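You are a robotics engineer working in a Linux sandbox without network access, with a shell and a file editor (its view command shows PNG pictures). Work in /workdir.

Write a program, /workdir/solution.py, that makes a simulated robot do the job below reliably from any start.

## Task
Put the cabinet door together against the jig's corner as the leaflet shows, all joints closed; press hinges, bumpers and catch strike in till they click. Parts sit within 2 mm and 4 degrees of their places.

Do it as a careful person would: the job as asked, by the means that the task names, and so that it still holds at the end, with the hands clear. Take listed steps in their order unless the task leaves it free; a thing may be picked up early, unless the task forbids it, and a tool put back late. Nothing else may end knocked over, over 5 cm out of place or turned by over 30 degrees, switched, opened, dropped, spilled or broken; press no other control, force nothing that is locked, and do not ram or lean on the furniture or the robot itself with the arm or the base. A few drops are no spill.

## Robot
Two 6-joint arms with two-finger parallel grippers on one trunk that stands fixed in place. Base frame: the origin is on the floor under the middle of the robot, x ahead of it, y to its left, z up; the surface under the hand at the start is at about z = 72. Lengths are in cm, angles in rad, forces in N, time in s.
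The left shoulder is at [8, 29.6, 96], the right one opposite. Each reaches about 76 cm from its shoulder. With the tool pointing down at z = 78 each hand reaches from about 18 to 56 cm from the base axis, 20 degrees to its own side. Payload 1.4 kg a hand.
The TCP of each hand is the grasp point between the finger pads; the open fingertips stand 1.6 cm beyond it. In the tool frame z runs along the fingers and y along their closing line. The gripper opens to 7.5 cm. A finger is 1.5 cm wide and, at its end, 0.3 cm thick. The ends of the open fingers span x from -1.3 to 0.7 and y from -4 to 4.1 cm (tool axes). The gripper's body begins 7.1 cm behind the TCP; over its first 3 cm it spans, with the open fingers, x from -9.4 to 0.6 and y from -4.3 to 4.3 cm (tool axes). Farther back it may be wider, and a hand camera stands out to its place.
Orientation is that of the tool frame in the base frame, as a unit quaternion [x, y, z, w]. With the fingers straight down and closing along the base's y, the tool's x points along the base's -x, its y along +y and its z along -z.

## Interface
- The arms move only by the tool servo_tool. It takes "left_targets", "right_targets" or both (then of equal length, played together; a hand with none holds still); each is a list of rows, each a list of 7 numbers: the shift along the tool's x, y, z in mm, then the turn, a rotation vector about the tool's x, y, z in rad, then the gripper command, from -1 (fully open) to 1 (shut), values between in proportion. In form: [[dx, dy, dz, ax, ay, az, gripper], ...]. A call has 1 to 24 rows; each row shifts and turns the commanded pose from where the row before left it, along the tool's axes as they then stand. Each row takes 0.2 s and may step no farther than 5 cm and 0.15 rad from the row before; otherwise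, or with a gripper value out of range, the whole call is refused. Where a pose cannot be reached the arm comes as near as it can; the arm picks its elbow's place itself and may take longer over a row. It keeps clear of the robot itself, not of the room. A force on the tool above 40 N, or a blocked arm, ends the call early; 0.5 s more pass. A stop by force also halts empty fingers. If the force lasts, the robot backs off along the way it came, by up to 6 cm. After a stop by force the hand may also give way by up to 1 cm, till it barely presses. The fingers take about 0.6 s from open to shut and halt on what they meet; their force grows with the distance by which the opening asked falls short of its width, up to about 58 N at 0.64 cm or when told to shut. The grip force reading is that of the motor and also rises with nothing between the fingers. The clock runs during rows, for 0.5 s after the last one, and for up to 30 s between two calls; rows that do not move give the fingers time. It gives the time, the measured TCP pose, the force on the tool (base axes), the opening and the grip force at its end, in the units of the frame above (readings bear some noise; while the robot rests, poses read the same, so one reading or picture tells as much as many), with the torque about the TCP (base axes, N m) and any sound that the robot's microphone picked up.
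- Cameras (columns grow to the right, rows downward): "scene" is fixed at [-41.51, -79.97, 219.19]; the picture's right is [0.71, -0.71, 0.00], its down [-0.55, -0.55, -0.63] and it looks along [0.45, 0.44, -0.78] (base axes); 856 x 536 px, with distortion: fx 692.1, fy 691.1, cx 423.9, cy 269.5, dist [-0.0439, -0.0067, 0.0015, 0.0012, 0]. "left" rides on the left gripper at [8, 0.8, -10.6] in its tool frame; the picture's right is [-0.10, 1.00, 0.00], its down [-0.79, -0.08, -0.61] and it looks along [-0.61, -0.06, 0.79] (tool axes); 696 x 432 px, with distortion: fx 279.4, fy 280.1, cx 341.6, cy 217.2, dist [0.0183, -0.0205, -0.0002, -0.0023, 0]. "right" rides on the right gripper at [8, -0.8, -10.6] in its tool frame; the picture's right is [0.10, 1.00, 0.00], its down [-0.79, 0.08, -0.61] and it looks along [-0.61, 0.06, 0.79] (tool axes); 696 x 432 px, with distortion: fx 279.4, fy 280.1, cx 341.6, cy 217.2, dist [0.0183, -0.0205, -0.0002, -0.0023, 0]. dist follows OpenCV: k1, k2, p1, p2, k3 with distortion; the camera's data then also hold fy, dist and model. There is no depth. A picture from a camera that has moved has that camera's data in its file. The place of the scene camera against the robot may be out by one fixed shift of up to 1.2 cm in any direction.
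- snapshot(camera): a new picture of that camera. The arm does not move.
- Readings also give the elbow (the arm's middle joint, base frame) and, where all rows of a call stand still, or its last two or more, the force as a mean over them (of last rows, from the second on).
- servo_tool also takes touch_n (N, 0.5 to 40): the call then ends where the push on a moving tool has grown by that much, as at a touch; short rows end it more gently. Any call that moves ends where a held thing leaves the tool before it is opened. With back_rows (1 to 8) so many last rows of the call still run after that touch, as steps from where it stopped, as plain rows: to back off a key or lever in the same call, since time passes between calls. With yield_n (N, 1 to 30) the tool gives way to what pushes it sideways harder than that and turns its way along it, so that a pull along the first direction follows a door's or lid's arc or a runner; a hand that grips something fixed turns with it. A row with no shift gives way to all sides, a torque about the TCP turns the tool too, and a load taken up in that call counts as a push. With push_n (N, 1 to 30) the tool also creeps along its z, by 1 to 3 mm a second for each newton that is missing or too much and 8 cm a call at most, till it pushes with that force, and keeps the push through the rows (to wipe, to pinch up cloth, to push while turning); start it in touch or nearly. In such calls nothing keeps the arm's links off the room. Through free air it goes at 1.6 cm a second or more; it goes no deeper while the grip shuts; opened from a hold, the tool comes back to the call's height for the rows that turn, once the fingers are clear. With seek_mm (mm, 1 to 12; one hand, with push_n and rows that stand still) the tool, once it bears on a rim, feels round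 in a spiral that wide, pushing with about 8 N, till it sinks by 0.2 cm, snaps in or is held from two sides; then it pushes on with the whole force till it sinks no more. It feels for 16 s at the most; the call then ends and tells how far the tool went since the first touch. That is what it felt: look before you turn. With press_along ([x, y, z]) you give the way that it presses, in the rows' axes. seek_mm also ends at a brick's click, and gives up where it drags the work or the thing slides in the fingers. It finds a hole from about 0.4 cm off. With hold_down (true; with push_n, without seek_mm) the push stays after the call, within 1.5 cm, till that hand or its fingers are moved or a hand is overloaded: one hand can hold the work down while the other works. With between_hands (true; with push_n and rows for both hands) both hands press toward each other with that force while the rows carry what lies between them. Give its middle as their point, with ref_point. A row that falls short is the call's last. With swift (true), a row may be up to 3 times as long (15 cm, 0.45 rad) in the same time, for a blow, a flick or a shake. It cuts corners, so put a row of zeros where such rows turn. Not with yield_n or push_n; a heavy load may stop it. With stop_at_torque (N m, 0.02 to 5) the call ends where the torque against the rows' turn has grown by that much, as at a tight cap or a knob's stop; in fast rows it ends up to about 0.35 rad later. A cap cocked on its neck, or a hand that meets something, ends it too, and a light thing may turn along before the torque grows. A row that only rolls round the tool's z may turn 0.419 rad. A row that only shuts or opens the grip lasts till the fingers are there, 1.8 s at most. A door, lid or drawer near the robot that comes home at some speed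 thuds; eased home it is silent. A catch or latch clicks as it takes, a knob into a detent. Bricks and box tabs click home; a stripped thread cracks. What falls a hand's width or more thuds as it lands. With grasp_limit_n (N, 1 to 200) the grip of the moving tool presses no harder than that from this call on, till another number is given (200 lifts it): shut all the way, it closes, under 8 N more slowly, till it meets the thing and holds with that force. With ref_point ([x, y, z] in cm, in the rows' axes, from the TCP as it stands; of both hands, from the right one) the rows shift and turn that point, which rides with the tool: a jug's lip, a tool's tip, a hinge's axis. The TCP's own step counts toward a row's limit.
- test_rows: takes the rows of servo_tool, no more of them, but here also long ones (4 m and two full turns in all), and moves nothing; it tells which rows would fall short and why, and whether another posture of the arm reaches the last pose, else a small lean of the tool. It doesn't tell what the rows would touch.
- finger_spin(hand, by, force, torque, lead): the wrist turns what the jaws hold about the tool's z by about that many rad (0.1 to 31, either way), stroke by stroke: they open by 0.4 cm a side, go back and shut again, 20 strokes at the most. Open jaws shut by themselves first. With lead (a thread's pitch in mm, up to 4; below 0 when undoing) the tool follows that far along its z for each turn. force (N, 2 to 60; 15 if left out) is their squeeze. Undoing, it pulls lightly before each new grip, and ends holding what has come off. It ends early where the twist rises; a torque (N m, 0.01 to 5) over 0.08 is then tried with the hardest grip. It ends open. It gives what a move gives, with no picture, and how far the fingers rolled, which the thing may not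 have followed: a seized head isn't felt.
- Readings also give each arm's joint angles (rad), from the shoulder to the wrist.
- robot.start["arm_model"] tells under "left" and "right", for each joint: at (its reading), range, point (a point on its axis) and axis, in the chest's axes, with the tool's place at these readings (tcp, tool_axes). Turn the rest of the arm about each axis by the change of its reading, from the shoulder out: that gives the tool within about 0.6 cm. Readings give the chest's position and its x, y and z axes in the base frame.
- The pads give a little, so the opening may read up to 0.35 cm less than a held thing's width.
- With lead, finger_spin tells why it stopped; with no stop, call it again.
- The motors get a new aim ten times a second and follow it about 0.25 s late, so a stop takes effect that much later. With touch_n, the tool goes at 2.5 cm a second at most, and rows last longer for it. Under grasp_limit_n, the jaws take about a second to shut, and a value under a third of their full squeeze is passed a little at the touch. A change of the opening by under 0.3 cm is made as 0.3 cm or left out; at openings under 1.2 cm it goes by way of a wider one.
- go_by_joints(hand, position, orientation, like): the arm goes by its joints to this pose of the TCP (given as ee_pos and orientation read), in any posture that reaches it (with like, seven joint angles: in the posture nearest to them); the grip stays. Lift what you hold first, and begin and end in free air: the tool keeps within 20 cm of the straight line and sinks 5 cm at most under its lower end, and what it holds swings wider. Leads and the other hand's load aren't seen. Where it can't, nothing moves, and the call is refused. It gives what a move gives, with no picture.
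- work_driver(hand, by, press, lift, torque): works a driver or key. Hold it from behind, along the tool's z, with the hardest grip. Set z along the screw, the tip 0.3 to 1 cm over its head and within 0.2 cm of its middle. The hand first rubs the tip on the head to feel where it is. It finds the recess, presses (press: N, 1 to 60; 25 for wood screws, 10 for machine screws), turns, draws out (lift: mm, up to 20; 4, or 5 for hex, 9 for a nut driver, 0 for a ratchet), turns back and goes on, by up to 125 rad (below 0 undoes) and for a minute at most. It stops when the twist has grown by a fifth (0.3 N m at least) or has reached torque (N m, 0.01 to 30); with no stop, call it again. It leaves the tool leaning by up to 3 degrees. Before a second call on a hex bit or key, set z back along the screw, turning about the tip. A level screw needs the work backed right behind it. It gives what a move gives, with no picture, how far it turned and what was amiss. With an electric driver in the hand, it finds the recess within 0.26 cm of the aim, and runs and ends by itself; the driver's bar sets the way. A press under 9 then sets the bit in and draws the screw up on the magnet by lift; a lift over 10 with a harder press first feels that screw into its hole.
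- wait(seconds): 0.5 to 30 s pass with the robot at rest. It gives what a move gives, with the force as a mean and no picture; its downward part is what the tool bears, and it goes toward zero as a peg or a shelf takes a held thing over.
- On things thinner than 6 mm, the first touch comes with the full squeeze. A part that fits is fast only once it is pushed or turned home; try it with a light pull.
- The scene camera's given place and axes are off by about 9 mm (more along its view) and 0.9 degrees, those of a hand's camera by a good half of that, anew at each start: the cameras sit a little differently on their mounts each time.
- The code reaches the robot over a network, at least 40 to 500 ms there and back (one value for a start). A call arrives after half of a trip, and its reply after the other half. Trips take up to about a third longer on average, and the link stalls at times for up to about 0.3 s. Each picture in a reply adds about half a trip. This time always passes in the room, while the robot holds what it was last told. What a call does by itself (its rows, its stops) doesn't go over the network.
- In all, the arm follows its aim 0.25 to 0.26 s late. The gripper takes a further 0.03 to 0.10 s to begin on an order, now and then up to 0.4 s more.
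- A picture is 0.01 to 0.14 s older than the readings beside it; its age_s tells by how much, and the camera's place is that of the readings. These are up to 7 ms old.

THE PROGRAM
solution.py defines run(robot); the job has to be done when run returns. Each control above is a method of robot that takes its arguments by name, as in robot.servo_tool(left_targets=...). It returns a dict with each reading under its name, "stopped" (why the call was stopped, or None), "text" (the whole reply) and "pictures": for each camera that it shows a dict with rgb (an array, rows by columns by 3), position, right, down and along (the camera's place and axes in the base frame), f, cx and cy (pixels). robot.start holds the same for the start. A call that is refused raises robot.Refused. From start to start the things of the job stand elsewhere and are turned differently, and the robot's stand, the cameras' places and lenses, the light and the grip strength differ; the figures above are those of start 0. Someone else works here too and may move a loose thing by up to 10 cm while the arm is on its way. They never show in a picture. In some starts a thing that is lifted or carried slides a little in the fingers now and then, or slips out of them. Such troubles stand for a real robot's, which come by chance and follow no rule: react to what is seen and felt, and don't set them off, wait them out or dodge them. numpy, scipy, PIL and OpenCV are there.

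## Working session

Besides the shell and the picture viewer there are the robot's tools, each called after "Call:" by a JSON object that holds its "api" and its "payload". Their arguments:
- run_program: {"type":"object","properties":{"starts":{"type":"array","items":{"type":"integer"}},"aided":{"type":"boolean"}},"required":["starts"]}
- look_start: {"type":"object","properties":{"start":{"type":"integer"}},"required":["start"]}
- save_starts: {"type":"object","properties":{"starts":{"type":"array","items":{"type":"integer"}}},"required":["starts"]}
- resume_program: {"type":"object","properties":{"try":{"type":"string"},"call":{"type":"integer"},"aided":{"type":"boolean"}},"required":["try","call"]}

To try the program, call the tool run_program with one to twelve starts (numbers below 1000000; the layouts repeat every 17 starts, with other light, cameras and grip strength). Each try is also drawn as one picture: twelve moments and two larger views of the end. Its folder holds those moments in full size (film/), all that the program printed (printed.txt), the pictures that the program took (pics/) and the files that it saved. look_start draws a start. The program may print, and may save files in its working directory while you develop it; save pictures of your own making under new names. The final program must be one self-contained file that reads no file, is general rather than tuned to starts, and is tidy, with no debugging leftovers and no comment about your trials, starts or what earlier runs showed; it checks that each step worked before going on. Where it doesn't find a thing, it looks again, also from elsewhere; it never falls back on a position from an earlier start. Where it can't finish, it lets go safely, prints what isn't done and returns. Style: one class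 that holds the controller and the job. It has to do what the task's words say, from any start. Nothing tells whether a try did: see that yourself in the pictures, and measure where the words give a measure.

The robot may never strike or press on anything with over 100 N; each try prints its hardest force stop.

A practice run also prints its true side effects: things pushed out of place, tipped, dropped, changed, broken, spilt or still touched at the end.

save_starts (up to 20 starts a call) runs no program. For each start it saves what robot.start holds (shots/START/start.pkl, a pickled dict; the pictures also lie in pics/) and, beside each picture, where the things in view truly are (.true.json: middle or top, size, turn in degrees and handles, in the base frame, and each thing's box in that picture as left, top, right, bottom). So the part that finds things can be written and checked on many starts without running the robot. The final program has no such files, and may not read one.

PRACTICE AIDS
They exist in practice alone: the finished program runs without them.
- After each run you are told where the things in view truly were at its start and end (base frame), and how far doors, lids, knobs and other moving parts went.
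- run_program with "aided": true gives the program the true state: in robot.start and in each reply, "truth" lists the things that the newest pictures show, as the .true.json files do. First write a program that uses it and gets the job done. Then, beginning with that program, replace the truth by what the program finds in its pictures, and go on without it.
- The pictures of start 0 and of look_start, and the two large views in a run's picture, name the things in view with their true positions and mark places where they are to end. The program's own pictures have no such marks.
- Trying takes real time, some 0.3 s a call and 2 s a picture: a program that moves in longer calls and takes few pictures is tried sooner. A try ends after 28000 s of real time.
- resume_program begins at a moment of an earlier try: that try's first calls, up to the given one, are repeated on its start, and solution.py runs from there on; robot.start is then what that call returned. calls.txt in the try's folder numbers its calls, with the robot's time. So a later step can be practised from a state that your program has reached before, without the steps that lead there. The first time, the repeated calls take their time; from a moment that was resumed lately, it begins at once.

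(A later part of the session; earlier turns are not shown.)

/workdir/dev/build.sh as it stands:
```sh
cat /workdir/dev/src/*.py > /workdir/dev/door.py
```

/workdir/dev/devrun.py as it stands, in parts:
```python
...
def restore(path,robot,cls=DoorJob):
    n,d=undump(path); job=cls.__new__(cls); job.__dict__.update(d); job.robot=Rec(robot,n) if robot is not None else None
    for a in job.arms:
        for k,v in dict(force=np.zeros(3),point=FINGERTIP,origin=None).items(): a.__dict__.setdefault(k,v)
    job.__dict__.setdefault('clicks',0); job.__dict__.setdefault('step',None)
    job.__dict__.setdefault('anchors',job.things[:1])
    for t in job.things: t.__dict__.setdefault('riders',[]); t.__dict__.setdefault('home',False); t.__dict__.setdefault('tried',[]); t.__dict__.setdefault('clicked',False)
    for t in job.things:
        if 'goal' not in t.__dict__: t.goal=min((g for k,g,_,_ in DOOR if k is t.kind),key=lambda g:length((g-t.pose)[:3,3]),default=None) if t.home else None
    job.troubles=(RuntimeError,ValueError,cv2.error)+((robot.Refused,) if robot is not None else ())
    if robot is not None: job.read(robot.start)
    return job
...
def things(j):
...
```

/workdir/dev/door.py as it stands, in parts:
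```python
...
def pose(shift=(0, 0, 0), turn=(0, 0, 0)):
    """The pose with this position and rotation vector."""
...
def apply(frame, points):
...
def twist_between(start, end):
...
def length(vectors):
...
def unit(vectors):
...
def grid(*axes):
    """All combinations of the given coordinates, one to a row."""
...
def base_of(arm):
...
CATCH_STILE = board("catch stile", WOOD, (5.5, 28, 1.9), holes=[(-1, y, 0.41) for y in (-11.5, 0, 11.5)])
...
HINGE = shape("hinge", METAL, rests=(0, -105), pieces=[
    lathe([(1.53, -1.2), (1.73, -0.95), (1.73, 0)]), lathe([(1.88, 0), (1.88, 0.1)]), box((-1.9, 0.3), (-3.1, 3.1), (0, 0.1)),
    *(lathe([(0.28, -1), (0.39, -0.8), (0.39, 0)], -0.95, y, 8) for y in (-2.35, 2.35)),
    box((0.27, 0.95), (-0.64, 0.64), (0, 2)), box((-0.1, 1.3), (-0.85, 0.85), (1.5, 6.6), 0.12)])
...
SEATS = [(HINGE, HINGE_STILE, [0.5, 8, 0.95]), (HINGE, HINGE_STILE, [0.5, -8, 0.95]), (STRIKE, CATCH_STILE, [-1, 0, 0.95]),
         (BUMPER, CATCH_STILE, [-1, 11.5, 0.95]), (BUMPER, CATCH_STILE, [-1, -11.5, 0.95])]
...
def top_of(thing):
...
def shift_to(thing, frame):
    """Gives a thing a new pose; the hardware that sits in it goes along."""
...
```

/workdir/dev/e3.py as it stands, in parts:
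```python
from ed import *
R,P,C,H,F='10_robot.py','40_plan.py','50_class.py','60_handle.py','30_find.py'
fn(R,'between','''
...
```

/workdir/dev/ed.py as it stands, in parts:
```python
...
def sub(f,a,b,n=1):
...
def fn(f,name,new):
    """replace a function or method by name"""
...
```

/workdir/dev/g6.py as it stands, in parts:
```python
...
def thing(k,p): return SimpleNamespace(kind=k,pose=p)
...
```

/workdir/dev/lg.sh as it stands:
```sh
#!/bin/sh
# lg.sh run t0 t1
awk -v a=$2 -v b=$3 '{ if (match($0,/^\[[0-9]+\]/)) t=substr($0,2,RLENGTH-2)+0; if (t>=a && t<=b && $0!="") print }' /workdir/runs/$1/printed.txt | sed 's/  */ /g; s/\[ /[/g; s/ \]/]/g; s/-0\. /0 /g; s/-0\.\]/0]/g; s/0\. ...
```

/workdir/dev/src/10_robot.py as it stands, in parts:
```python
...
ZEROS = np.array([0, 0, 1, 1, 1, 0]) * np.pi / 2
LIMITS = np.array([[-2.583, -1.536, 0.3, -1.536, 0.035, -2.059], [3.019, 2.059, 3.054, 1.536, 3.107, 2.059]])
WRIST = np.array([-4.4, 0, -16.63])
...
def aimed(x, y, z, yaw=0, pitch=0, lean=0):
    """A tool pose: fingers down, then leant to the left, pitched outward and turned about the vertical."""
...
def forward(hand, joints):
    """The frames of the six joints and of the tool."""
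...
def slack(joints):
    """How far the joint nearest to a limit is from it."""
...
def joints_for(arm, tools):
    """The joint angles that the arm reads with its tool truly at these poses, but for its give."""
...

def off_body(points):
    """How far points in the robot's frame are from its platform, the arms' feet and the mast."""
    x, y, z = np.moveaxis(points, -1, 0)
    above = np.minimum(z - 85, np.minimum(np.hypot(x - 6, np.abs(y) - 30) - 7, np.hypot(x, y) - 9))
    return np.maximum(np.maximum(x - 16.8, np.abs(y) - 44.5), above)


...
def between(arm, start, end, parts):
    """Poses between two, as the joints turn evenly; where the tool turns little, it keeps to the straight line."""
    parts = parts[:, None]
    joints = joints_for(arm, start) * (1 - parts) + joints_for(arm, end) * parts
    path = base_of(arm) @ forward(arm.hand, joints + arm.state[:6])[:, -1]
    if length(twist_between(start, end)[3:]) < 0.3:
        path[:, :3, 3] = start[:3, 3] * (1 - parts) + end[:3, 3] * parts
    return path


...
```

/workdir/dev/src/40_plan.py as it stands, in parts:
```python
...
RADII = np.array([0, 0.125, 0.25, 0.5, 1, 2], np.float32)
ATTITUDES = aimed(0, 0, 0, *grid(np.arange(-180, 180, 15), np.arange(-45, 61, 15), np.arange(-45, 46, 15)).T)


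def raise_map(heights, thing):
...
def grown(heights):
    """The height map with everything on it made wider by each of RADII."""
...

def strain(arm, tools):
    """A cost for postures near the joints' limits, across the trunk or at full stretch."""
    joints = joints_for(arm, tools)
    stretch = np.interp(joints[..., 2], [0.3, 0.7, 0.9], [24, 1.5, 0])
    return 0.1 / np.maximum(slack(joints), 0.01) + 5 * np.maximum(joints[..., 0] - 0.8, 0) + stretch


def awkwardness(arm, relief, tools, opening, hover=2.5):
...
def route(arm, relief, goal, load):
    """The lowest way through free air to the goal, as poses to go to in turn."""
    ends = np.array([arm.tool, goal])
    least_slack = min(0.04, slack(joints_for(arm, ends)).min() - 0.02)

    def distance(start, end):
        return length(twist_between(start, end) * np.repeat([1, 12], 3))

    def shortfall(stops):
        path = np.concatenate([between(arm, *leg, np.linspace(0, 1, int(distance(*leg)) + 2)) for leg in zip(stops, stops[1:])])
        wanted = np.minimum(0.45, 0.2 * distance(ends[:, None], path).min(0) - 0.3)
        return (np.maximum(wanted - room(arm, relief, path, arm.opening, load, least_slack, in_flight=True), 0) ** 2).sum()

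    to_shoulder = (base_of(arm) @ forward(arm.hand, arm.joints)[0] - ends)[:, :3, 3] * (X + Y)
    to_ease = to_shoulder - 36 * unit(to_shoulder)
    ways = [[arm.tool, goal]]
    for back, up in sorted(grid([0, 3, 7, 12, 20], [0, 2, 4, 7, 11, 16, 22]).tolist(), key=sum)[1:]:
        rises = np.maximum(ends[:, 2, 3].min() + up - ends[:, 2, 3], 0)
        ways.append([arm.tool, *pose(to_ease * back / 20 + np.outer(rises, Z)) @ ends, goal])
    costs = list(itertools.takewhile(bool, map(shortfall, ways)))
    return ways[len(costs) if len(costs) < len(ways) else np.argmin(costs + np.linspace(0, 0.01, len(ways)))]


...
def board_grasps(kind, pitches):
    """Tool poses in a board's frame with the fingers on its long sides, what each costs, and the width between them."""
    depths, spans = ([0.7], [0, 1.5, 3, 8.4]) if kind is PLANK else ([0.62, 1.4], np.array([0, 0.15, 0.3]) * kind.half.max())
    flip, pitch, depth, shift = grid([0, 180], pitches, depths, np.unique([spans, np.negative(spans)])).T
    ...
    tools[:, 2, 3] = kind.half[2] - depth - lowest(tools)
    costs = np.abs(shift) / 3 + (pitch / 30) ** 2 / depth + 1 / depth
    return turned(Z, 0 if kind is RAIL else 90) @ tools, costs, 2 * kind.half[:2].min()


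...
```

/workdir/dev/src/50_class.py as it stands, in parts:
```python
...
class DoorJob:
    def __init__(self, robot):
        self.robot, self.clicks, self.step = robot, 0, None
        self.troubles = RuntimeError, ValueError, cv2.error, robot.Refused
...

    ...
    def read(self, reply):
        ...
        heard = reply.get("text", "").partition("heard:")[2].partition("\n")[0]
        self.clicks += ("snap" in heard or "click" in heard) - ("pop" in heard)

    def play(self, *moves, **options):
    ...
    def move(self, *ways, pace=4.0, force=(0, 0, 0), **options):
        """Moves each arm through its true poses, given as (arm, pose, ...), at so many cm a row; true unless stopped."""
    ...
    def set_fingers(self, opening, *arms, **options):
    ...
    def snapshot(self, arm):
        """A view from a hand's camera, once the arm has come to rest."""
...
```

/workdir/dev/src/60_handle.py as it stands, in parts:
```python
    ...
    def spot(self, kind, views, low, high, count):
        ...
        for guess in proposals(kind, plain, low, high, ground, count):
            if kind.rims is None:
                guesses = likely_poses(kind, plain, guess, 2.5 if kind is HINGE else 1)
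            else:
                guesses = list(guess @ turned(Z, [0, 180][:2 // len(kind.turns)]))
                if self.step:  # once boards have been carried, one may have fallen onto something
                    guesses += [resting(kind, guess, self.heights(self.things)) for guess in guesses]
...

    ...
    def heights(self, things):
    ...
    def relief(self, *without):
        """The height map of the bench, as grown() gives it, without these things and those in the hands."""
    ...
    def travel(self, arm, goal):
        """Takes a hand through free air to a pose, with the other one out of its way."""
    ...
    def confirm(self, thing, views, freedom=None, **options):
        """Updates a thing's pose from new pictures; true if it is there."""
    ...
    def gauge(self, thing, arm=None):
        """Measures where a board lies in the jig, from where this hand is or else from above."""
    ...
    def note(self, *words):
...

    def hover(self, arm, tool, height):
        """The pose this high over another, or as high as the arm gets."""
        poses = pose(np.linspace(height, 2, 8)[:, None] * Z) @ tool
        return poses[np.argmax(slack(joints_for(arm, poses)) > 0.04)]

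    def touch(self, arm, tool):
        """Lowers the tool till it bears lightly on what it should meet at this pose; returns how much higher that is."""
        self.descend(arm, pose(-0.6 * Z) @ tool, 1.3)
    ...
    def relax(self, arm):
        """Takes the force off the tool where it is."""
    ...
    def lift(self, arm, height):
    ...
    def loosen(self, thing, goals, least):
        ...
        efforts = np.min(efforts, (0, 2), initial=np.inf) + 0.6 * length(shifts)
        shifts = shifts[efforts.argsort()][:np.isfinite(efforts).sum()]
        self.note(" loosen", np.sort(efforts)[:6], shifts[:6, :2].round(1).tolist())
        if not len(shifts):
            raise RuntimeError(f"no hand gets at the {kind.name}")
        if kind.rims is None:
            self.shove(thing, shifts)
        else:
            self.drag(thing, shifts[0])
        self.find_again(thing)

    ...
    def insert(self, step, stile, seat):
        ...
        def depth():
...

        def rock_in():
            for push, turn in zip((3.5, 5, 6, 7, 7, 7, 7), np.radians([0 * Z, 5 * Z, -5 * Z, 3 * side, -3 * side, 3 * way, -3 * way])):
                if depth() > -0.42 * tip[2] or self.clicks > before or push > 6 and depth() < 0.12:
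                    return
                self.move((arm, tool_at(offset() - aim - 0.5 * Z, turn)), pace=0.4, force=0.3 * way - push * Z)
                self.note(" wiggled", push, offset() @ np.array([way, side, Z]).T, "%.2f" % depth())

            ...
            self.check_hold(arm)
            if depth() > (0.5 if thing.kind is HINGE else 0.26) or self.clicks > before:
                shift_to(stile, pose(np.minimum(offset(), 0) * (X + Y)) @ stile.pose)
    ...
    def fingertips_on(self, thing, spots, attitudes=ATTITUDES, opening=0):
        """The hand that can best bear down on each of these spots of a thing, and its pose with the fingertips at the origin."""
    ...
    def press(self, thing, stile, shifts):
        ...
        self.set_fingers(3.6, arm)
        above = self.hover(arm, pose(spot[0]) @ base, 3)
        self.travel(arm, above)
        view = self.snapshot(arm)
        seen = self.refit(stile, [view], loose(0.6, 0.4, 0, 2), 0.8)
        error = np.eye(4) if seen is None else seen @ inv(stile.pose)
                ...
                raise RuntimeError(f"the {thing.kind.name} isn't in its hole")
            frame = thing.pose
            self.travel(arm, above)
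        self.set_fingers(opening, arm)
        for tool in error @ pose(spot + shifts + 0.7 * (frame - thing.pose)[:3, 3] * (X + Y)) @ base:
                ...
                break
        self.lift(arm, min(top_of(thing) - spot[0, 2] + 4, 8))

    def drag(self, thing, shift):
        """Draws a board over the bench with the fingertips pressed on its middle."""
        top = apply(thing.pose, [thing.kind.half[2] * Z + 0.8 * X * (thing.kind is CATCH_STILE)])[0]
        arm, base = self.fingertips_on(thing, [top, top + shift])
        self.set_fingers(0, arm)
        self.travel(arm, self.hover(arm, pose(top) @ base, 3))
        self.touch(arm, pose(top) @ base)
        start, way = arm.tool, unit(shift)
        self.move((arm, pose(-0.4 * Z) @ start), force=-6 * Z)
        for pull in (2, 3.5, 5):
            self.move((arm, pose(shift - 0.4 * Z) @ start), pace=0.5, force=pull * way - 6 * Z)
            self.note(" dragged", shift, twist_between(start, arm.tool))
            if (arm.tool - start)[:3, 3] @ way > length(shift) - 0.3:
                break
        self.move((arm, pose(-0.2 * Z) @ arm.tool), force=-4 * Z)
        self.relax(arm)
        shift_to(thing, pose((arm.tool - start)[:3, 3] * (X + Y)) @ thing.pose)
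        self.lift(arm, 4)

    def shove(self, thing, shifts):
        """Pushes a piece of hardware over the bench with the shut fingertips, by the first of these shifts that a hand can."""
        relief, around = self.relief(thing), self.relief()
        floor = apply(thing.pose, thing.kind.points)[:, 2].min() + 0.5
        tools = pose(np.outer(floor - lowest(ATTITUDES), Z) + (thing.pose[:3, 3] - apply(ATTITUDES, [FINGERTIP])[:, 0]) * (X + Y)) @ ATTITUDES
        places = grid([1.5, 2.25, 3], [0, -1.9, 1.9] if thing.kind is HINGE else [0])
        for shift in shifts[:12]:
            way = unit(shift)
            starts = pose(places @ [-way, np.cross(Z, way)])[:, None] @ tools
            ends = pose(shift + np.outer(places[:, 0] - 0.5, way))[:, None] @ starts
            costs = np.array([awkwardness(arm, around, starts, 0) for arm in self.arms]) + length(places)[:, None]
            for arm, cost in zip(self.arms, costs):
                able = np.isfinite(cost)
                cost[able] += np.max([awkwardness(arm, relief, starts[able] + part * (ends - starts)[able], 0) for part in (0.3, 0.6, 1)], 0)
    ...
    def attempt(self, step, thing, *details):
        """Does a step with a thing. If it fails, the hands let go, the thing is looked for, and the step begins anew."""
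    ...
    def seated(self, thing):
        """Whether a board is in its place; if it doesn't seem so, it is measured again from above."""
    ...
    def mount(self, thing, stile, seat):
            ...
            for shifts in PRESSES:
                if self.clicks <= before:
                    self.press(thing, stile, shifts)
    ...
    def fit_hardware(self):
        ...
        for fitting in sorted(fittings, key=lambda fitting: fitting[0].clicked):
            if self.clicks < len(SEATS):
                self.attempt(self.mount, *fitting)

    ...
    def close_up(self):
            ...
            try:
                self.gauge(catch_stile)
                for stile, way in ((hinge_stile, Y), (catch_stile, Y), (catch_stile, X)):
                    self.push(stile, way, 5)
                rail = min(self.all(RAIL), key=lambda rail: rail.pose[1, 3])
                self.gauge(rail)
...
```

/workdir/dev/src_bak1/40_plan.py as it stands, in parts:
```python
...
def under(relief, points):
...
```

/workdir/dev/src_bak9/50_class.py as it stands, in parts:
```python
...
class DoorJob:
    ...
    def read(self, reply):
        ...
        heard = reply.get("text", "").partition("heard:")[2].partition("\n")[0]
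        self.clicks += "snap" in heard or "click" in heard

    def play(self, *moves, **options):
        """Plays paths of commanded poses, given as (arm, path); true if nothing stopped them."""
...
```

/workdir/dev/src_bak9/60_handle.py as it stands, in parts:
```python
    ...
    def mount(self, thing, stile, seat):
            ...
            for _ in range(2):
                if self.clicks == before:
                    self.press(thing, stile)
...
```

```bash
cd /workdir; sh dev/lg.sh 042_start85 938 1025 190; echo; sh dev/lg.sh 042_start85 1150 1200 190; cd dev; python3 - <<'E'
from devrun import *
j=restore('/workdir/runs/042_start85/ck_b6.pkl',None); things(j)
j=restore('/workdir/runs/042_start88/ck_cal.pkl',None); print(); things(j); print(base_of(j.left)[:3,3])
E
```

```text
[939] loosen [5.44 5.44 5.53 6.29 6.3 6.34] [[0.6, 1.4], [0.0, 1.5], [-0.6, 1.4], [2.1, 2.1], [1.1, 2.8], [0.0, 3.0]]
[939] fingertips 0 [0.07 -0.25 -0.97] 4.1
[954] dragged [0.57 1.39 0.] [0.21 0.55 0.03 -0.04 0.02 0]
[955] dragged [0.57 1.39 0.] [0.19 0.58 0 -0.04 0.02 0]
[957] dragged [0.57 1.39 0.] [0.21 0.65 0 -0.04 0.02 0.]
[971] consensus 0.21>0.37
[971] slid 0.37>0.39 [0.04 -0.01 -0.09 -0.01 0.01 0.]
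[971] fit catch stile 0.37 0.21 [-0.26 0.42 0 0 0 -0.04] [-15.17 5.4 0.35]
[971] find catch stile 0.99 [-15.22 4.33 0.35] [0 0 1.]
[971] find catch stile 0.47 [-3.72 4.25 0.35] [0 0 1.]
[971] find catch stile 0.28 [-20.78 4.39 0.35] [0 0 1.]
[971] find catch stile 0.16 [-9.7 4.29 0.35] [0 0 1.]
[971] loosen [6. 6.03 6.04 6.87 6.88 6.9] [[1.8, 1.8], [1.0, 2.3], [0.0, 2.5], [3.7, 1.5], [2.8, 2.8], [1.5, 3.7]]
[971] fingertips 0 [0 -0.26 -0.97] 4.2
[990] dragged [1.77 1.77 0.] [0.56 0.9 0.01 -0.03 0.06 0.]
[992] dragged [1.77 1.77 0.] [0.76 1.1 0.02 -0.03 0.04 0.]
[994] dragged [1.77 1.77 0.] [3.09 2.78 0.02 0.04 -0.05 0.]
[1008] consensus 0.14>0.18
[1008] slid 0.18>0.35 [-2.02 0.09 0.12 0.05 0 -0.02]
[1008] fit catch stile 0.35 0.14 [-1.66 -0.39 0.12 0.05 0 -0.05] [-12.42 7.59 0.47]
[1008] find catch stile 0.97 [-12.58 6.49 0.35] [0 0 1.]
[1008] find catch stile 0.4 [-1.09 6.34 0.35] [0 0 1.]
[1008] find catch stile 0.24 [-18.01 6.56 0.35] [0 0 1.]
[1008] find catch stile 0.14 [-7. 6.41 0.35] [0 0 1.]
[1008] plan catch stile l 4.5 = 1.2+0.9+2.4+0.0 GOAL [-21.8 -15.3 1.] 1.0 z [0.26 0 -0.97] [0 -0.26 -0.97] cam -0.3 -0.3 w 5.5 1.9 
[1021] fit catch stile 0.95 0.95 [-0.05 0.07 0 0 0 0.] [-12.63 6.56 0.35]
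[1025] fit catch stile 0.94 0.94 [0 -0.04 0 0 0 0] [-12.63 6.52 0.35]

[1162] fit hinge 1.13 0.83 [0.07 0.12 -0.03 -0.07 0.03 -0.03] [-15.17 -62.47 1.61]
 [1173.1] TEXT stopped in row 3 (right hand): the force on the tool passed its limit at 43 N (the readings are from after the stop); the commanded pose is now the measured one
[1173] STOPPED stopped in row 3 (right hand): the force on the tool passed its limit at 43 N (the readings are from after the stop); the commanded pose is now the measured one
[1179] closed 1.74 [0.67 0.18 -0.02 0.02 -0.04 -0.02]
[1182] fit hinge 1.11 0.83 [0.01 0 -0.45 0.05 0.04 0] [-15.13 -62.57 4.9]
[1182] in hand True 1.74 [0.99 -0.02 3.25]
[1192] fit hinge 0.43 0.6 [0.07 0.17 -0.34 -0.04 0.02 0.] [-9.46 -25.78 4.75]
[1192] in hand False 1.72 [0.99 -0.02 3.25]
   hinge stile [ -2.75 -14.     0.95] z [0. 0. 1.] yaw 90
   catch stile [-15.2    4.36   0.35] z [0. 0. 1.] yaw 179
   rail [-11.5   -2.5    0.95] z [0. 0. 1.] yaw 90
   rail [-11.5  -25.6    0.95] z [0. 0. 1.] yaw -90
   plank [-11.58 -14.     0.92] z [0. 0. 1.] yaw 90
   plank [ -7.25 -14.     0.92] z [0. 0. 1.] yaw 90
   plank [-15.9  -14.     0.92] z [0. 0. 1.] yaw 90
   block [  5.93 -44.44   0.15] z [0. 0. 1.] yaw 89
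   hinge [ 14.88 -44.31   0.53] z [ 0.63  0.73 -0.27] yaw -41
   hinge [-16.83 -60.53   0.93] z [-0.59  0.76 -0.26] yaw 38
   bumper [  0.56 -50.16  -0.01] z [-0.74 -0.67  0.  ] yaw 132
   bumper [ -0.39 -37.17   0.06] z [-0.62 -0.78  0.  ] yaw 142
   catch strike [  3.71 -60.68   0.46] z [0. 0. 1.] yaw 83

   hinge stile [-9.1  16.56  0.35] z [0. 0. 1.] yaw -178
   catch stile [-13.77   7.46   0.35] z [0. 0. 1.] yaw -177
   rail [ 1.34 25.43  0.35] z [0. 0. 1.] yaw 75
   rail [-17.64  26.58   0.35] z [0. 0. 1.] yaw 84
   plank [-17.65 -50.74   0.77] z [0.02 0.03 1.  ] yaw -1
   plank [-14.08 -43.45   0.68] z [0.01 0.01 1.  ] yaw -179
   plank [ -9.42 -36.19   0.59] z [0.1 0.  1. ] yaw 177
   block [  5.67 -44.34   0.15] z [0. 0. 1.] yaw 89
   hinge [ 14.11 -56.47   0.95] z [-0.65 -0.72 -0.25] yaw 138
   hinge [-11.36 -59.1    0.77] z [-0.97 -0.09 -0.22] yaw 95
   bumper [-14.06 -22.14   0.72] z [ 0.87 -0.49  0.  ] yaw -119
   bumper [ -2.21 -54.76   0.02] z [ 0.96 -0.3   0.  ] yaw -107
   catch strike [ 12.55 -42.12   0.37] z [0. 0. 1.] yaw 92
[-60.37 -19.14 -73.07]
```

```bash
cd /workdir/dev; cat ed.py; grep -n "LIMITS\|slack(" src/*.py | grep -v "^src/10"; grep -n "def under" -A8 src/*.py; cat p2.py | head -40
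```

```text
import re
D='/workdir/dev/src/'
def sub(f,a,b,n=1):
    s=open(D+f).read(); assert a in s,(f,a); open(D+f,'w').write(s.replace(a,b) if n==0 else s.replace(a,b,n))
def fn(f,name,new):
    """replace a function or method by name"""
    s=open(D+f).read()
    m=re.search(r'^( *)(@staticmethod\n *)?def '+name+r'\(.*?(?=^\1(?:def |@|# ---|class |[A-Z_]+[ ,].*=)|^[^ \n]|\Z)',s,re.S|re.M); assert m,(f,name)
    tail=m[0][len(m[0].rstrip('\n')):]
    open(D+f,'w').write(s[:m.start()]+(new.strip('\n')+tail if new.strip() else '')+s[m.end():])
def add(f,new):
    s=open(D+f).read(); open(D+f,'w').write(s.rstrip('\n')+'\n'+new.rstrip('\n')+'\n')
src/40_plan.py:56:    reached, joints = reached[slack(joints) > least_slack], joints[slack(joints) > least_slack]
src/40_plan.py:70:    return 0.1 / np.maximum(slack(joints), 0.01) + 5 * np.maximum(joints[..., 0] - 0.8, 0) + stretch
src/40_plan.py:77:    reached = slack(joints_for(arm, pose(hover * Z) @ tools[fine])) > 0.03
src/40_plan.py:85:    least_slack = min(0.04, slack(joints_for(arm, ends)).min() - 0.02)
src/50_class.py:89:        return forward(arm.hand, np.clip(joints + give, *LIMITS + [[0.01], [-0.01]])[1:])[:, -1]
src/60_handle.py:309:        return poses[np.argmax(slack(joints_for(arm, poses)) > 0.04)]
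src/30_find.py:6:def under(relief, points):
src/30_find.py-7-    """What a map of the bench holds under these points."""
src/30_find.py-8-    cells = np.clip(np.round((points[..., :2] - MAP_LOW) / CELL).astype(int), 0, np.array(relief.shape[:2]) - 1)
src/30_find.py-9-    return relief[cells[..., 0], cells[..., 1]]
src/30_find.py-10-
src/30_find.py-11-
src/30_find.py-12-def overhead(views, colour, points):
src/30_find.py-13-    """The likeness to a material at these points, as a mean over the views; the nearer ones count more."""
src/30_find.py-14-    total, weights = np.zeros((2, *points.shape[:-1]), np.float32)
--
src/40_plan.py:130:def under_pads(tools, points):
src/40_plan.py-131-    """How far inside the fingers' outline these points lie, seen along the closing line."""
src/40_plan.py-132-    x, _, z = np.moveaxis(apply(inv(tools), points), -1, 0)
src/40_plan.py-133-    return np.min([1.6 - z, FINGER_FRONT - x, x - np.interp(z, FINGER[::-1, 0], FINGER[::-1, 1])], 0)
src/40_plan.py-134-
src/40_plan.py-135-
src/40_plan.py-136-def end_on(middle, headings, depths, shifts):
src/40_plan.py-137-    """Tool poses that close along a part's axis. They come from these headings, to these depths past the axis."""
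src/40_plan.py-138-    heading, flip, depth, shift = grid(headings, [0, 180], depths, shifts).T
from h8 import *
import copy
CORN=[(46.4,23.8),(56.4,18.8),(56.4,18.8),(61.4,18.8),(51.4,13.8),(46.4,28.8),(46.4,13.8),(51.4,13.8),(51.4,28.8),(51.4,28.8),(56.4,33.8),(46.4,33.8),(51.4,23.8),(51.4,23.8),(51.4,23.8),(51.4,33.8),(51.4,23.8)]
LAY=pickle.load(open('/workdir/dev/lay.pkl','rb'))
def hw_pose(n,c,y,t):
    if n=='hinge': k=HINGE; f=turned(Z,y+90)@k.rests[int(t>45)]
    elif n=='bumper': k=BUMPER; f=turned(Z,y)@k.rests[0]
    else: k=STRIKE; f=k.rests[0]
    m=apply(f,[k.middle])[0]; lev=0 if -26.5<c[0]<1.5 and -30.5<c[1]<1.5 else BENCH
    return k,pose([c[0]-m[0],c[1]-m[1],lev])@f
def synth(i,door=True):
    j=door7(); j.things=[t for t in j.things if t.kind.rims is not None and t.kind is not BLOCK and (door or t.kind in (JIG,LEAFLET))]
    for a in j.arms: a.state[24:30]=[-CORN[i][0],-CORN[i][1],-72.6,0,0,0]
    for n,c,y,t in LAY[i]:
        if n in('hinge','bumper','catch strike'): j.things.append(thing_at(*hw_pose(n,c,y,t)))
        elif not door:
            k={'plank':PLANK,'rail':RAIL,'hinge stile':HINGE_STILE,'catch stile':CATCH_STILE}[n]
            j.things.append(thing_at(k,pose([c[0],c[1],c[2]+.05])@turned(Z,y+(0 if k is RAIL else 90))))
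    return j
if __name__=='__main__':
    j=door7();things(j);print();things(synth(7))
```

```bash
cd /workdir/dev; cat > e1.py <<'E'
from ed import *
sub('10_robot.py','''LIMITS = np.array([[-2.583, -1.536, 0.3, -1.536, 0.035, -2.059], [3.019, 2.059, 3.054, 1.536, 3.107, 2.059]])''',
'''# The elbow is kept short of full stretch, where the joints' friction reads as a force that stops the arm.
LIMITS = np.array([[-2.583, -1.536, 0.66, -1.536, 0.035, -2.059], [3.019, 2.059, 3.054, 1.536, 3.107, 2.059]])''')
sub('10_robot.py','''def off_body(points):''','''def tool_for(arm, joints):
    return base_of(arm) @ forward(arm.hand, joints + arm.state[:6])[..., -1, :, :]


def off_body(points):''')
sub('10_robot.py','''    joints = joints_for(arm, start) * (1 - parts) + joints_for(arm, end) * parts
    path = base_of(arm) @ forward(arm.hand, joints + arm.state[:6])[:, -1]
''','''    path = tool_for(arm, joints_for(arm, start) * (1 - parts) + joints_for(arm, end) * parts)
''')
fn('40_plan.py','strain','''
def strain(arm, tools):
    """A cost for postures near the joints' limits, across the trunk, stretched or folded."""
    joints = joints_for(arm, tools)
    elbow = np.interp(joints[..., 2], [0.7, 0.9, 2.6, 2.9], [1, 0, 0, 4])
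    return 0.1 / np.maximum(slack(joints), 0.01) + 5 * np.maximum(joints[..., 0] - 0.8, 0) + elbow
''')
sub('40_plan.py','''        ways.append([arm.tool, *pose(to_ease * back / 20 + np.outer(rises, Z)) @ ends, goal])
''','''        joints = joints_for(arm, pose(to_ease * back / 20 + np.outer(rises, Z)) @ ends)
        ways.append([arm.tool, *tool_for(arm, np.clip(joints, *LIMITS + [[0.05], [-0.05]])), goal])
''')
sub('40_plan.py','''np.arange(-45, 46, 15)).T)
''','''np.arange(-45, 46, 15)).T)
FLAT_ATTITUDES = aimed(0, 0, 0, *grid(np.arange(-180, 180, 10), [-15, 0, 15], [-67, -60, -53, 53, 60, 67]).T)
''')
sub('40_plan.py','''([0.7], [0, 1.5, 3, 8.4])''','''([0.7, 0.48], [0, 1.5, 3, 8.4])''')
sub('40_plan.py','''(pitch / 30) ** 2 / depth + 1 / depth
''','''(pitch / 30) ** 2 / depth + 1 / depth + 4 * (depth < 0.6)
''')
sub('50_class.py','self.robot, self.clicks, self.step = robot, 0, None','self.robot, self.clicks, self.pops, self.step = robot, 0, 0, None')
sub('50_class.py','''        self.clicks += ("snap" in heard or "click" in heard) - ("pop" in heard)
''','''        self.clicks += "snap" in heard or "click" in heard
        self.pops += "pop" in heard
''')
H='60_handle.py'
sub(H,'''            if self.clicks < len(SEATS):
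                self.attempt(self.mount, *fitting)''','''            if self.clicks - self.pops < len(SEATS):
                self.attempt(self.mount, *fitting)''')
sub(H,'''            if self.clicks < len(SEATS):
                raise''','''            if self.clicks - self.pops < len(SEATS):
                raise''')
sub(H,'if self.clicks <= before:','if self.clicks == before:')
sub(H,'''        if kind.rims is None:
            self.shove(thing, shifts)
        else:
            self.drag(thing, shifts[0])
''','''        self.drag(thing, shifts[0])
''')
sub(H,'''        shifts = shifts[efforts.argsort()][:np.isfinite(efforts).sum()]
        self.note(" loosen", np.sort(efforts)[:6], shifts[:6, :2].round(1).tolist())
        if not len(shifts):
            raise RuntimeError(f"no hand gets at the {kind.name}")
        self.drag(thing, shifts[0])
''','''        self.note(" loosen", np.sort(efforts)[:6], shifts[efforts.argsort()][:6, :2].round(1).tolist())
        if np.isinf(efforts.min(initial=np.inf)):
            raise RuntimeError(f"no hand gets at the {kind.name}")
        self.drag(thing, shifts[efforts.argmin()])
''')
fn(H,'shove','')
fn(H,'drag','''
    def drag(self, thing, shift):
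        """Draws a thing over the bench with the shut fingertips: pressed on a board's middle, or hooked over a piece of hardware."""
        kind, way = thing.kind, unit(shift)
        handles = apply(thing.pose, [0 * Z, 4.5 * Z] if kind is HINGE else [kind.middle + 0.8 * X * (kind is CATCH_STILE)])
        spot = handles[np.argmax(handles @ way)]
        top = under(grown(self.heights([thing])), spot)[4]
        if kind.rims is None:
            stroke = spot - 0.8 * way + np.outer([0, 0.5, 1], shift)
            stroke[:, 2], push = under(self.relief(thing), stroke)[:, 4].max() + 0.7, 2
        else:
            stroke = spot + np.outer([0, 1], shift)
            stroke[:, 2], push = top, 6
        arm, base = self.fingertips_on(thing, stroke, np.concatenate([ATTITUDES, FLAT_ATTITUDES]))
        tool, before = pose([*stroke[0, :2], top]) @ base, apply(thing.pose, [kind.middle])[0]
        self.set_fingers(0, arm)
        self.travel(arm, self.hover(arm, tool, 3))
        if self.confirm(thing, [self.snapshot(arm)]):
            tool = pose((apply(thing.pose, [kind.middle])[0] - before) * (X + Y)) @ tool
        self.note(" touched", self.touch(arm, tool), top, arm.joints)
        start = arm.tool
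        self.move((arm, pose(-0.4 * Z) @ start), force=-push * Z)
        for pull in np.array([0.35, 0.6, 0.85]) * push:
            self.move((arm, pose(shift - 0.4 * Z) @ start), pace=0.5, force=pull * way - push * Z)
            self.note(" dragged", shift, twist_between(start, arm.tool))
            if (arm.tool - start)[:3, 3] @ way > length(shift) - 0.3:
                break
        self.move((arm, pose(-0.2 * Z) @ arm.tool), force=-0.7 * push * Z)
        self.relax(arm)
        shift_to(thing, pose((arm.tool - start)[:3, 3] * (X + Y)) @ thing.pose)
        self.lift(arm, 5)
''')
sub(H,'''        def rock_in():
            for push, turn in zip((3.5, 5, 6, 7, 7, 7, 7), np.radians([0 * Z, 5 * Z, -5 * Z, 3 * side, -3 * side, 3 * way, -3 * way])):
                if depth() > -0.42 * tip[2] or self.clicks > before or push > 6 and depth() < 0.12:
                    return
''','''        def rock_in():
            turns = np.radians([0 * Z, 5 * Z, -5 * Z, 3 * side, 3 * way, -3 * way, -3 * side, 0 * Z])
            for push, turn in zip((3.5, 5, 6, 7, 7, 7, 7, 2.5), turns):
                if depth() > -0.42 * tip[2] or self.clicks > before or turn @ side > 0.01 and depth() < 0.1:
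                    return
''')
sub(H,'(0.5 if thing.kind is HINGE else 0.26)','(0.5 if thing.kind is HINGE else 0.22)')
sub(H,'''                self.gauge(catch_stile)
                for stile, way in''','''                self.gauge(catch_stile)
                if not self.seated(catch_stile):
                    self.gauge(hinge_stile)
                for stile, way in''')
E
python3 e1.py; sh build.sh; sed -i "s/job.__dict__.setdefault('clicks',0);/job.__dict__.setdefault('clicks',0); job.__dict__.setdefault('pops',0);/" devrun.py; grep -n "def rock_in" -A10 src/60_handle.py
```

```text
486:        def rock_in():
487-            turns = np.radians([0 * Z, 5 * Z, -5 * Z, 3 * side, 3 * way, -3 * way, -3 * side, 0 * Z])
488-            for push, turn in zip((3.5, 5, 6, 7, 7, 7, 7, 2.5), turns):
489-                if depth() > -0.42 * tip[2] or self.clicks > before or turn @ side > 0.01 and depth() < 0.1:
490-                    return
491-                self.move((arm, tool_at(offset() - aim - 0.5 * Z, turn)), pace=0.4, force=0.3 * way - push * Z)
492-                self.note(" wiggled", push, offset() @ np.array([way, side, Z]).T, "%.2f" % depth())
493-
494-        self.touch(arm, tool_at(-0.9 * way))
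495-        for attempt, aside in enumerate((0, 0, 0.12, -0.12, 0, 0.24, -0.24, 0.36, -0.36)):
496-            view = self.snapshot(arm)
```

```bash
cd /workdir/dev; sed -i 's/turn @ side > 0.01 and depth() < 0.1:/push > 6 and depth() < 0.1:/' src/60_handle.py; sh build.sh; python3 q2.py | awk 'NR<=4 || /room (-|0\.[0-3])/' | cut -c1-150; (timeout 570 python3 p6.py 3 6 > /tmp/p6a.txt 2>&1 &) ; timeout 560 python3 p6.py 2 15 > /tmp/p6b.txt 2>&1; sleep 5; cat /tmp/p6a.txt /tmp/p6b.txt | grep -v "static\|fingertips\|plan \(rail\|hinge stile\)" | sed 's/  */ /g; s/ z \[.*//' | cut -c1-170
```

```text
[  0.03 -35.85   5.07] [ 0.61 -0.05 -0.79] [0.7  0.94 1.36 0.24 1.96 0.52]
[  0.03 -35.85  21.07] [ 0.61 -0.05 -0.79] [0.7  0.77 1.01 0.77 1.96 0.52]
[-16.54  -0.05  15.82] [-0.37 -0.48 -0.79] [-0.35  0.78  1.43  1.49  1.28  0.28]
[-20.4   -1.48   6.97] [-0.56 -0.56 -0.61] [-0.35  1.09  1.48  1.42  1.28  0.28]
layout 3 (61.4, 18.8) real
 [0] plan bumper r 30.7 = 1.7+0.1+1.1+27.8 stage [-24. -55.4 0.1] 0.0
 [306] plan plank r 5.3 = 1.2+2.9+1.3+0.0 GOAL [ -9. -16.6 0.9] 1.0
 [306] plan plank r 5.3 = 1.1+2.9+1.3+0.0 GOAL [ -9. -16.6 0.9] 1.0
 [306] plan plank r 5.8 = 1.1+3.4+1.4+0.0 GOAL [ -9. -16.6 0.9] 1.0
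 [306] plan plank r 5.8 = 1.1+3.4+1.4+0.0 GOAL [ -9. -16.6 0.9] 1.0
 [399] plan plank r 4.2 = 1.1+1.8+1.3+0.0 GOAL [-13. -16.6 0.9] 1.0
 [399] plan plank r 4.2 = 1.1+1.8+1.3+0.0 GOAL [-13. -16.6 0.9] 1.0
 [399] plan plank r 4.2 = 1.1+1.8+1.3+0.0 GOAL [-13. -16.6 0.9] 1.0
 [487] plan plank r 7.6 = 2.2+4.3+1.1+0.0 GOAL [-16.2 -16.9 0.9] 1.0
 [767] plan catch stile l 3.9 = 1.1+1.6+1.1+0.0 GOAL [-21.8 -15.3 1. ] 1.0
 [889] plan hinge r 35.4 = 4.8+2.3+1.7+26.6 stage [-16.5 -39.3 0.6] 1.0
 [889] plan hinge r 35.4 = 4.8+2.3+1.7+26.6 stage [-16.5 -39.3 0.6] 1.0
 [931] plan hinge l 17.7 = 6.7+1.5+9.4+0.0 GOAL [-2.2 -6. 1.9] 1.0
 [989] loosen [21.522 21.584 21.589 22.276 22.301 22.303] [[-3.5, 0.0], [-3.2, -1.3], [-3.2, 1.3], [-5.0, 0.0], [-4.6, -1.9], [-4.6, 1.9]]
 DRAG [-3.5 0. 0. ]
 [1034] plan hinge r 66.1 = 7.1+4.1+4.4+50.5 stage [-21.5 11.3 1.3] -0.3
 [1079] plan hinge l 42.5 = 1.2+1.4+1.3+38.6 stage [-21.5 11.3 1.3] -0.3
 [1120] plan hinge r 29.9 = 6.8+1.8+4.3+17.1 stage [-16.5 -48.5 0.6] 1.0
 [1172] plan hinge r 8.7 = 3.2+1.0+4.5+0.0 GOAL [ -2.2 -22. 1.9] 1.0
 [1220] plan catch strike r 23.7 = 12.2+0.2+11.3+0.0 GOAL [-21.2 -14. 2.3] 1.0
 [1272] plan bumper l inf = inf+2.7+inf+0.0 GOAL [-21.2 -2.5 1.9] 1.0
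 [1272] plan bumper l inf = inf+2.7+inf+0.0 GOAL [-21.2 -2.5 1.9] 1.0
 [1272] plan bumper r 31.5 = 2.0+0.0+1.4+28.1 stage [-14. -18.6 1.9] 0.0
 [1314] plan bumper l 20.1 = 2.8+2.1+15.1+0.0 GOAL [-21.2 -2.5 2.3] 1.0
 [1381] plan bumper r 33.3 = 3.1+0.2+1.6+28.4 stage [-14. -18.6 1.9] 0.0
 [1430] plan bumper r 20.4 = 3.2+2.1+15.1+0.0 GOAL [-21.2 -25.5 2.3] 1.0
cpu 177 calls 701 t 1636
layout 6 (46.4, 13.8) real
layout 2 (56.4, 18.8) real
 [0] plan bumper r 31.8 = 2.1+0.0+1.4+28.2 stage [-19. -55.4 0.1] 0.0
 [49] plan catch strike r 15.1 = 2.4+0.3+1.1+11.3 stage [-24. -55.4 0.2] 1.0
 [361] plan plank r 4.2 = 1.1+1.8+1.3+0.0 GOAL [ -9. -16.6 0.9] 1.0
 [361] plan plank r 4.2 = 1.1+1.8+1.3+0.0 GOAL [ -9. -16.6 0.9] 1.0
 [361] plan plank r 4.2 = 1.1+1.8+1.3+0.0 GOAL [ -9. -16.6 0.9] 1.0
 [361] plan plank r 4.2 = 1.1+1.8+1.3+0.0 GOAL [ -9. -16.6 0.9] 1.0
 [453] plan plank r 3.9 = 1.1+1.5+1.2+0.0 GOAL [-13. -16.6 0.9] 1.0
 [453] plan plank r 3.8 = 1.1+1.5+1.2+0.0 GOAL [-13. -16.6 0.9] 1.0
 [453] plan plank r 3.9 = 1.1+1.5+1.2+0.0 GOAL [-13. -16.6 0.9] 1.0
 [542] plan plank r 6.5 = 1.1+4.2+1.1+0.0 GOAL [-16.2 -16.9 0.9] 1.0
 [823] plan catch stile l 3.9 = 1.1+1.6+1.1+0.0 GOAL [-21.8 -15.3 1. ] 1.0
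 [937] plan hinge r 21.0 = 5.0+1.0+1.4+13.6 stage [-14. -25.5 3.1] 1.0
 [937] plan hinge r 45.4 = 1.7+1.0+1.5+41.3 stage [ -1.5 -39.3 1.3] -0.3
 [937] plan hinge r 21.0 = 5.0+1.0+1.4+13.6 stage [-14. -25.5 3.1] 1.0
 [977] plan hinge l 5.5 = 2.2+1.0+2.3+0.0 GOAL [-2.2 -6. 1.9] 1.0
 [1028] plan hinge r 24.9 = 6.6+2.3+1.3+14.8 stage [-16.5 -48.5 0.6] 1.0
 [1073] plan hinge r 6.6 = 2.5+1.0+3.1+0.0 GOAL [ -2.2 -22. 1.9] 1.0
 [1118] plan catch strike r 3.2 = 1.3+0.5+1.4+0.0 GOAL [-21.2 -14. 2.3] 1.0
 ROUTE right short 0.40 at 2/75 away 1.6 room -0.39 [ -2.887 -22.008 6.647] [-24.268 -55.405 6.809] dt 0.9 
 [1170] plan bumper l inf = inf+2.7+inf+0.0 GOAL [-21.2 -2.5 1.9] 1.0
 [1170] plan bumper r 31.4 = 1.5+0.0+1.3+28.5 stage [-14. -18.6 1.9] 0.0
 [1212] plan bumper l 20.5 = 3.2+2.1+15.2+0.0 GOAL [-21.2 -2.5 2.3] 1.0
 [1279] plan bumper r 53.4 = 21.3+2.4+1.9+27.8 stage [-14. -18.6 1.9] 0.0
 [1349] plan bumper r 20.0 = 2.7+2.1+15.1+0.0 GOAL [-21.2 -25.5 2.3] 1.0
cpu 174 calls 668 t 1545
layout 15 (51.4, 33.8) real
 [0] plan bumper l 34.9 = 2.2+0.1+1.1+31.5 stage [-19. 11.3 0.1] 0.0
 [254] plan plank l 7.5 = 3.8+2.2+1.5+0.0 GOAL [ -9. -16.6 0.9] 1.0
 [254] plan plank l 5.9 = 3.0+1.8+1.1+0.0 GOAL [ -9. -16.6 0.9] 1.0
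 [254] plan plank l 6.9 = 1.2+4.6+1.1+0.0 GOAL [ -9. -16.6 0.9] 1.0
 [254] plan plank l 6.9 = 1.2+4.6+1.1+0.0 GOAL [ -9. -16.6 0.9] 1.0
 [343] plan plank r 5.9 = 1.3+2.9+1.8+0.0 GOAL [-13. -16.6 0.9] 1.0
 [343] plan plank l 5.9 = 3.0+1.8+1.1+0.0 GOAL [-13. -16.6 0.9] 1.0
 [343] plan plank l 5.9 = 3.0+1.8+1.1+0.0 GOAL [-13. -16.6 0.9] 1.0
 [427] plan plank r 15.1 = 3.3+8.9+3.0+0.0 GOAL [-16.2 -16.9 0.9] 1.0
 [669] plan catch stile l 3.8 = 1.1+1.6+1.1+0.0 GOAL [-21.8 -15.3 1. ] 1.0
 [764] plan hinge r 27.5 = 8.3+1.8+2.8+14.6 stage [ -4. -37. 0.6] 1.0
 [764] plan hinge r 44.0 = 8.3+1.4+1.4+32.9 stage [ -4. -37. 1.3] -0.3
 [764] plan hinge r 27.5 = 8.3+1.8+2.8+14.6 stage [ -4. -37. 0.6] 1.0
 [807] plan hinge l 6.4 = 2.6+1.0+2.8+0.0 GOAL [-2.2 -6. 1.9] 1.0
 [863] plan hinge r 44.1 = 8.3+1.4+1.4+32.9 stage [ -4. -37. 1.3] -0.3
 [902] plan hinge r 24.3 = 7.5+2.3+1.7+12.8 stage [-16.5 -39.3 0.6] 1.0
 [937] plan hinge l 4.7 = 2.1+1.0+1.6+0.0 GOAL [ -2.2 -22. 1.9] 1.0
 [989] plan catch strike r 6.6 = 1.3+0.5+4.8+0.0 GOAL [-21.2 -14. 2.3] 1.0
 [1052] plan bumper l inf = inf+2.7+inf+0.0 GOAL [-21.2 -2.5 1.9] 1.0
 [1052] plan bumper l 9.1 = 1.9+2.6+4.5+0.0 GOAL [-21.2 -2.5 1.9] 1.0
 [1052] plan bumper l 5.7 = 2.0+0.3+3.4+0.0 GOAL [-21.2 -2.5 2.3] 1.0
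 [1109] plan bumper l 32.8 = 2.1+0.1+2.9+27.7 stage [-16.5 -46.2 0.1] 0.0
 [1156] plan bumper r 19.7 = 2.5+2.1+15.1+0.0 GOAL [-21.2 -25.5 2.3] 1.0
cpu 126 calls 606 t 1348
```

```bash
cd /workdir/dev; sleep 60; sed -n '/layout 6/,$p' /tmp/p6a.txt | grep -v "static\|fingertips\|plan \(rail\|hinge stile\)" | sed 's/  */ /g; s/ z \[.*//' | cut -c1-170; pgrep -fa p6.py; grep -l "heard: pop" ../runs/0[34]*/printed.txt
```

```text
layout 6 (46.4, 13.8) real
 [0] plan catch strike l 14.0 = 1.1+0.4+1.2+11.2 stage [-6.5 20.5 0.2] 1.0
 [371] plan plank r 3.7 = 1.1+1.4+1.2+0.0 GOAL [ -9. -16.6 0.9] 1.0
 [371] plan plank r 3.7 = 1.1+1.4+1.2+0.0 GOAL [ -9. -16.6 0.9] 1.0
 [371] plan plank r 8.4 = 1.1+6.1+1.2+0.0 GOAL [ -9. -16.6 0.9] 1.0
 [371] plan plank r 3.7 = 1.1+1.4+1.2+0.0 GOAL [ -9. -16.6 0.9] 1.0
 [463] plan plank r 3.9 = 1.1+1.5+1.3+0.0 GOAL [-13. -16.6 0.9] 1.0
 [463] plan plank r 8.7 = 1.2+6.2+1.3+0.0 GOAL [-13. -16.6 0.9] 1.0
 [463] plan plank r 3.9 = 1.1+1.5+1.3+0.0 GOAL [-13. -16.6 0.9] 1.0
 [557] plan plank r 11.5 = 1.3+9.0+1.2+0.0 GOAL [-16.2 -16.9 0.9] 1.0
 [845] plan catch stile l 6.1 = 2.1+1.7+2.3+0.0 GOAL [-21.8 -15.3 1. ] 1.0
 [957] plan hinge r 43.1 = 4.8+2.2+4.4+31.8 stage [-19. 11.3 1.3] -0.3
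 [957] plan hinge r 49.6 = 2.8+1.8+3.3+41.8 stage [-19. 11.3 1.3] -0.3
 [957] plan hinge r 43.1 = 4.8+2.2+4.4+31.8 stage [-19. 11.3 1.3] -0.3
 [1003] plan hinge l 23.8 = 1.9+2.3+5.2+14.4 stage [-1.5 15.9 0.6] 1.0
 [1050] plan hinge l 6.4 = 2.5+1.5+2.4+0.0 GOAL [-2.2 -6. 1.9] 1.0
 [1105] plan hinge r 52.9 = 2.7+1.4+3.5+45.4 stage [-19. 11.3 1.3] -0.3
 [1152] plan hinge l 37.4 = 1.1+1.4+1.2+33.6 stage [-1.5 20.5 1.3] -0.3
 [1203] plan hinge l 24.9 = 5.3+1.8+2.4+15.6 stage [-1.5 15.9 0.6] 1.0
 [1244] plan hinge l 7.4 = 2.5+1.0+3.9+0.0 GOAL [ -2.2 -22. 1.9] 1.0
 [1306] plan catch strike l 3.2 = 1.3+0.5+1.4+0.0 GOAL [-21.2 -14. 2.3] 1.0
 [1359] plan bumper l inf = inf+2.7+inf+0.0 GOAL [-21.2 -2.5 1.9] 1.0
 [1359] plan bumper l inf = inf+2.7+inf+0.0 GOAL [-21.2 -2.5 1.9] 1.0
 [1359] plan bumper r 40.0 = 8.1+1.6+1.2+29.1 stage [ -9. -14. 1.9] 0.0
 [1409] plan bumper l 21.1 = 4.2+2.1+14.8+0.0 GOAL [-21.2 -2.5 2.3] 1.0
 [1476] plan bumper r 29.8 = 1.3+0.0+1.1+27.4 stage [-16.5 -37. 0.1] 0.0
 [1526] plan bumper r 19.4 = 2.1+2.1+15.2+0.0 GOAL [-21.2 -25.5 2.3] 1.0
cpu 167 calls 730 t 1700
../runs/040_start51/printed.txt
../runs/042_start100/printed.txt
```

```bash
cd /workdir/dev; cat > e2.py <<'E'
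from ed import *
H='60_handle.py'
fn(H,'hover','''
    def hover(self, arm, tool, height):
        """The pose this high over another. Where the arm's reach ends, it is drawn back in the fingers' plane, or else lower."""
        rises, backs = grid(np.linspace(height, 2, 8), [0, 0.15, -0.15, 0.3, -0.3, 0.5, -0.5]).T
        poses = pose(np.outer(rises, Z) + np.outer(rises * backs, unit(np.cross(tool[:3, 1], Z)))) @ tool
        return poses[np.argmax(slack(joints_for(arm, poses)) > 0.04)]
''')
sub(H,'''        above = self.hover(arm, pose(spot[0]) @ base, 3)
        self.travel(arm, above)
        view = self.snapshot(arm)
''','''        height = min(top_of(thing) - spot[0, 2] + 4, 8)

        def approach():
            self.travel(arm, self.hover(arm, pose(spot[0]) @ base, height))
            self.move((arm, self.hover(arm, pose(spot[0]) @ base, 3)), pace=1)

        approach()
        view = self.snapshot(arm)
''')
sub(H,'''            frame = thing.pose
            self.travel(arm, above)
''','''            frame = thing.pose
            approach()
''')
sub(H,'''        self.lift(arm, min(top_of(thing) - spot[0, 2] + 4, 8))
''','''        self.lift(arm, height)
''')
sub('40_plan.py','''1 / depth + 4 * (depth < 0.6)
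''','''1 / depth + (depth < 0.6) * (4 + shift ** 2)
''')
E
python3 e2.py; sh build.sh; sed -n '/def press/,/def drag/p' src/60_handle.py
```

```text
    def press(self, thing, stile, shifts):
        """Presses a piece of hardware with the fingertips, at these shifts from its middle, till it clicks.

        They bear on its head, or on a hinge's plate either side of its arm.
        """
        if thing.kind is HINGE:
            top, attitudes, opening = [-0.6, 0, 0.4], aimed(0, 0, 0, *grid([0, 180], np.arange(-45, 61, 5)).T), 3.6
        else:
            top, attitudes, opening = (thing.kind.points[:, 2].max() + 0.2) * Z, ATTITUDES, 0
        before, spot = self.clicks, apply(thing.pose, [top])
        arm, base = self.fingertips_on(thing, spot, attitudes, opening)
        self.set_fingers(3.6, arm)
        height = min(top_of(thing) - spot[0, 2] + 4, 8)

        def approach():
            self.travel(arm, self.hover(arm, pose(spot[0]) @ base, height))
            self.move((arm, self.hover(arm, pose(spot[0]) @ base, 3)), pace=1)

        approach()
        view = self.snapshot(arm)
        seen = self.refit(stile, [view], loose(0.6, 0.4, 0, 2), 0.8)
        error = np.eye(4) if seen is None else seen @ inv(stile.pose)
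        view.pose = pose(-0.1 * Z) @ inv(error) @ view.pose
        frame = self.refit(thing, [view], loose(0.15, 0.08, 0, 0))
        if frame is None:
            thing.home = self.refit(thing, self.look(spot[0], 20, 2), loose(0.4, 0.2, 0, 0), least=0.42) is not None
            if not thing.home:
                raise RuntimeError(f"the {thing.kind.name} isn't in its hole")
            frame = thing.pose
            approach()
        self.set_fingers(opening, arm)
        for tool in error @ pose(spot + shifts + 0.7 * (frame - thing.pose)[:3, 3] * (X + Y)) @ base:
            for _ in range(2):
                self.descend(arm, pose(-0.2 * Z) @ tool, 0.8)
                if length((arm.tool - tool)[:2] @ np.r_[FINGERTIP, 1]) < 0.15:
                    break
            self.bear_down(arm, pose(-0.3 * Z) @ tool)
            self.relax(arm)
            if self.clicks > before:
                break
        self.lift(arm, height)

    def drag(self, thing, shift):
```

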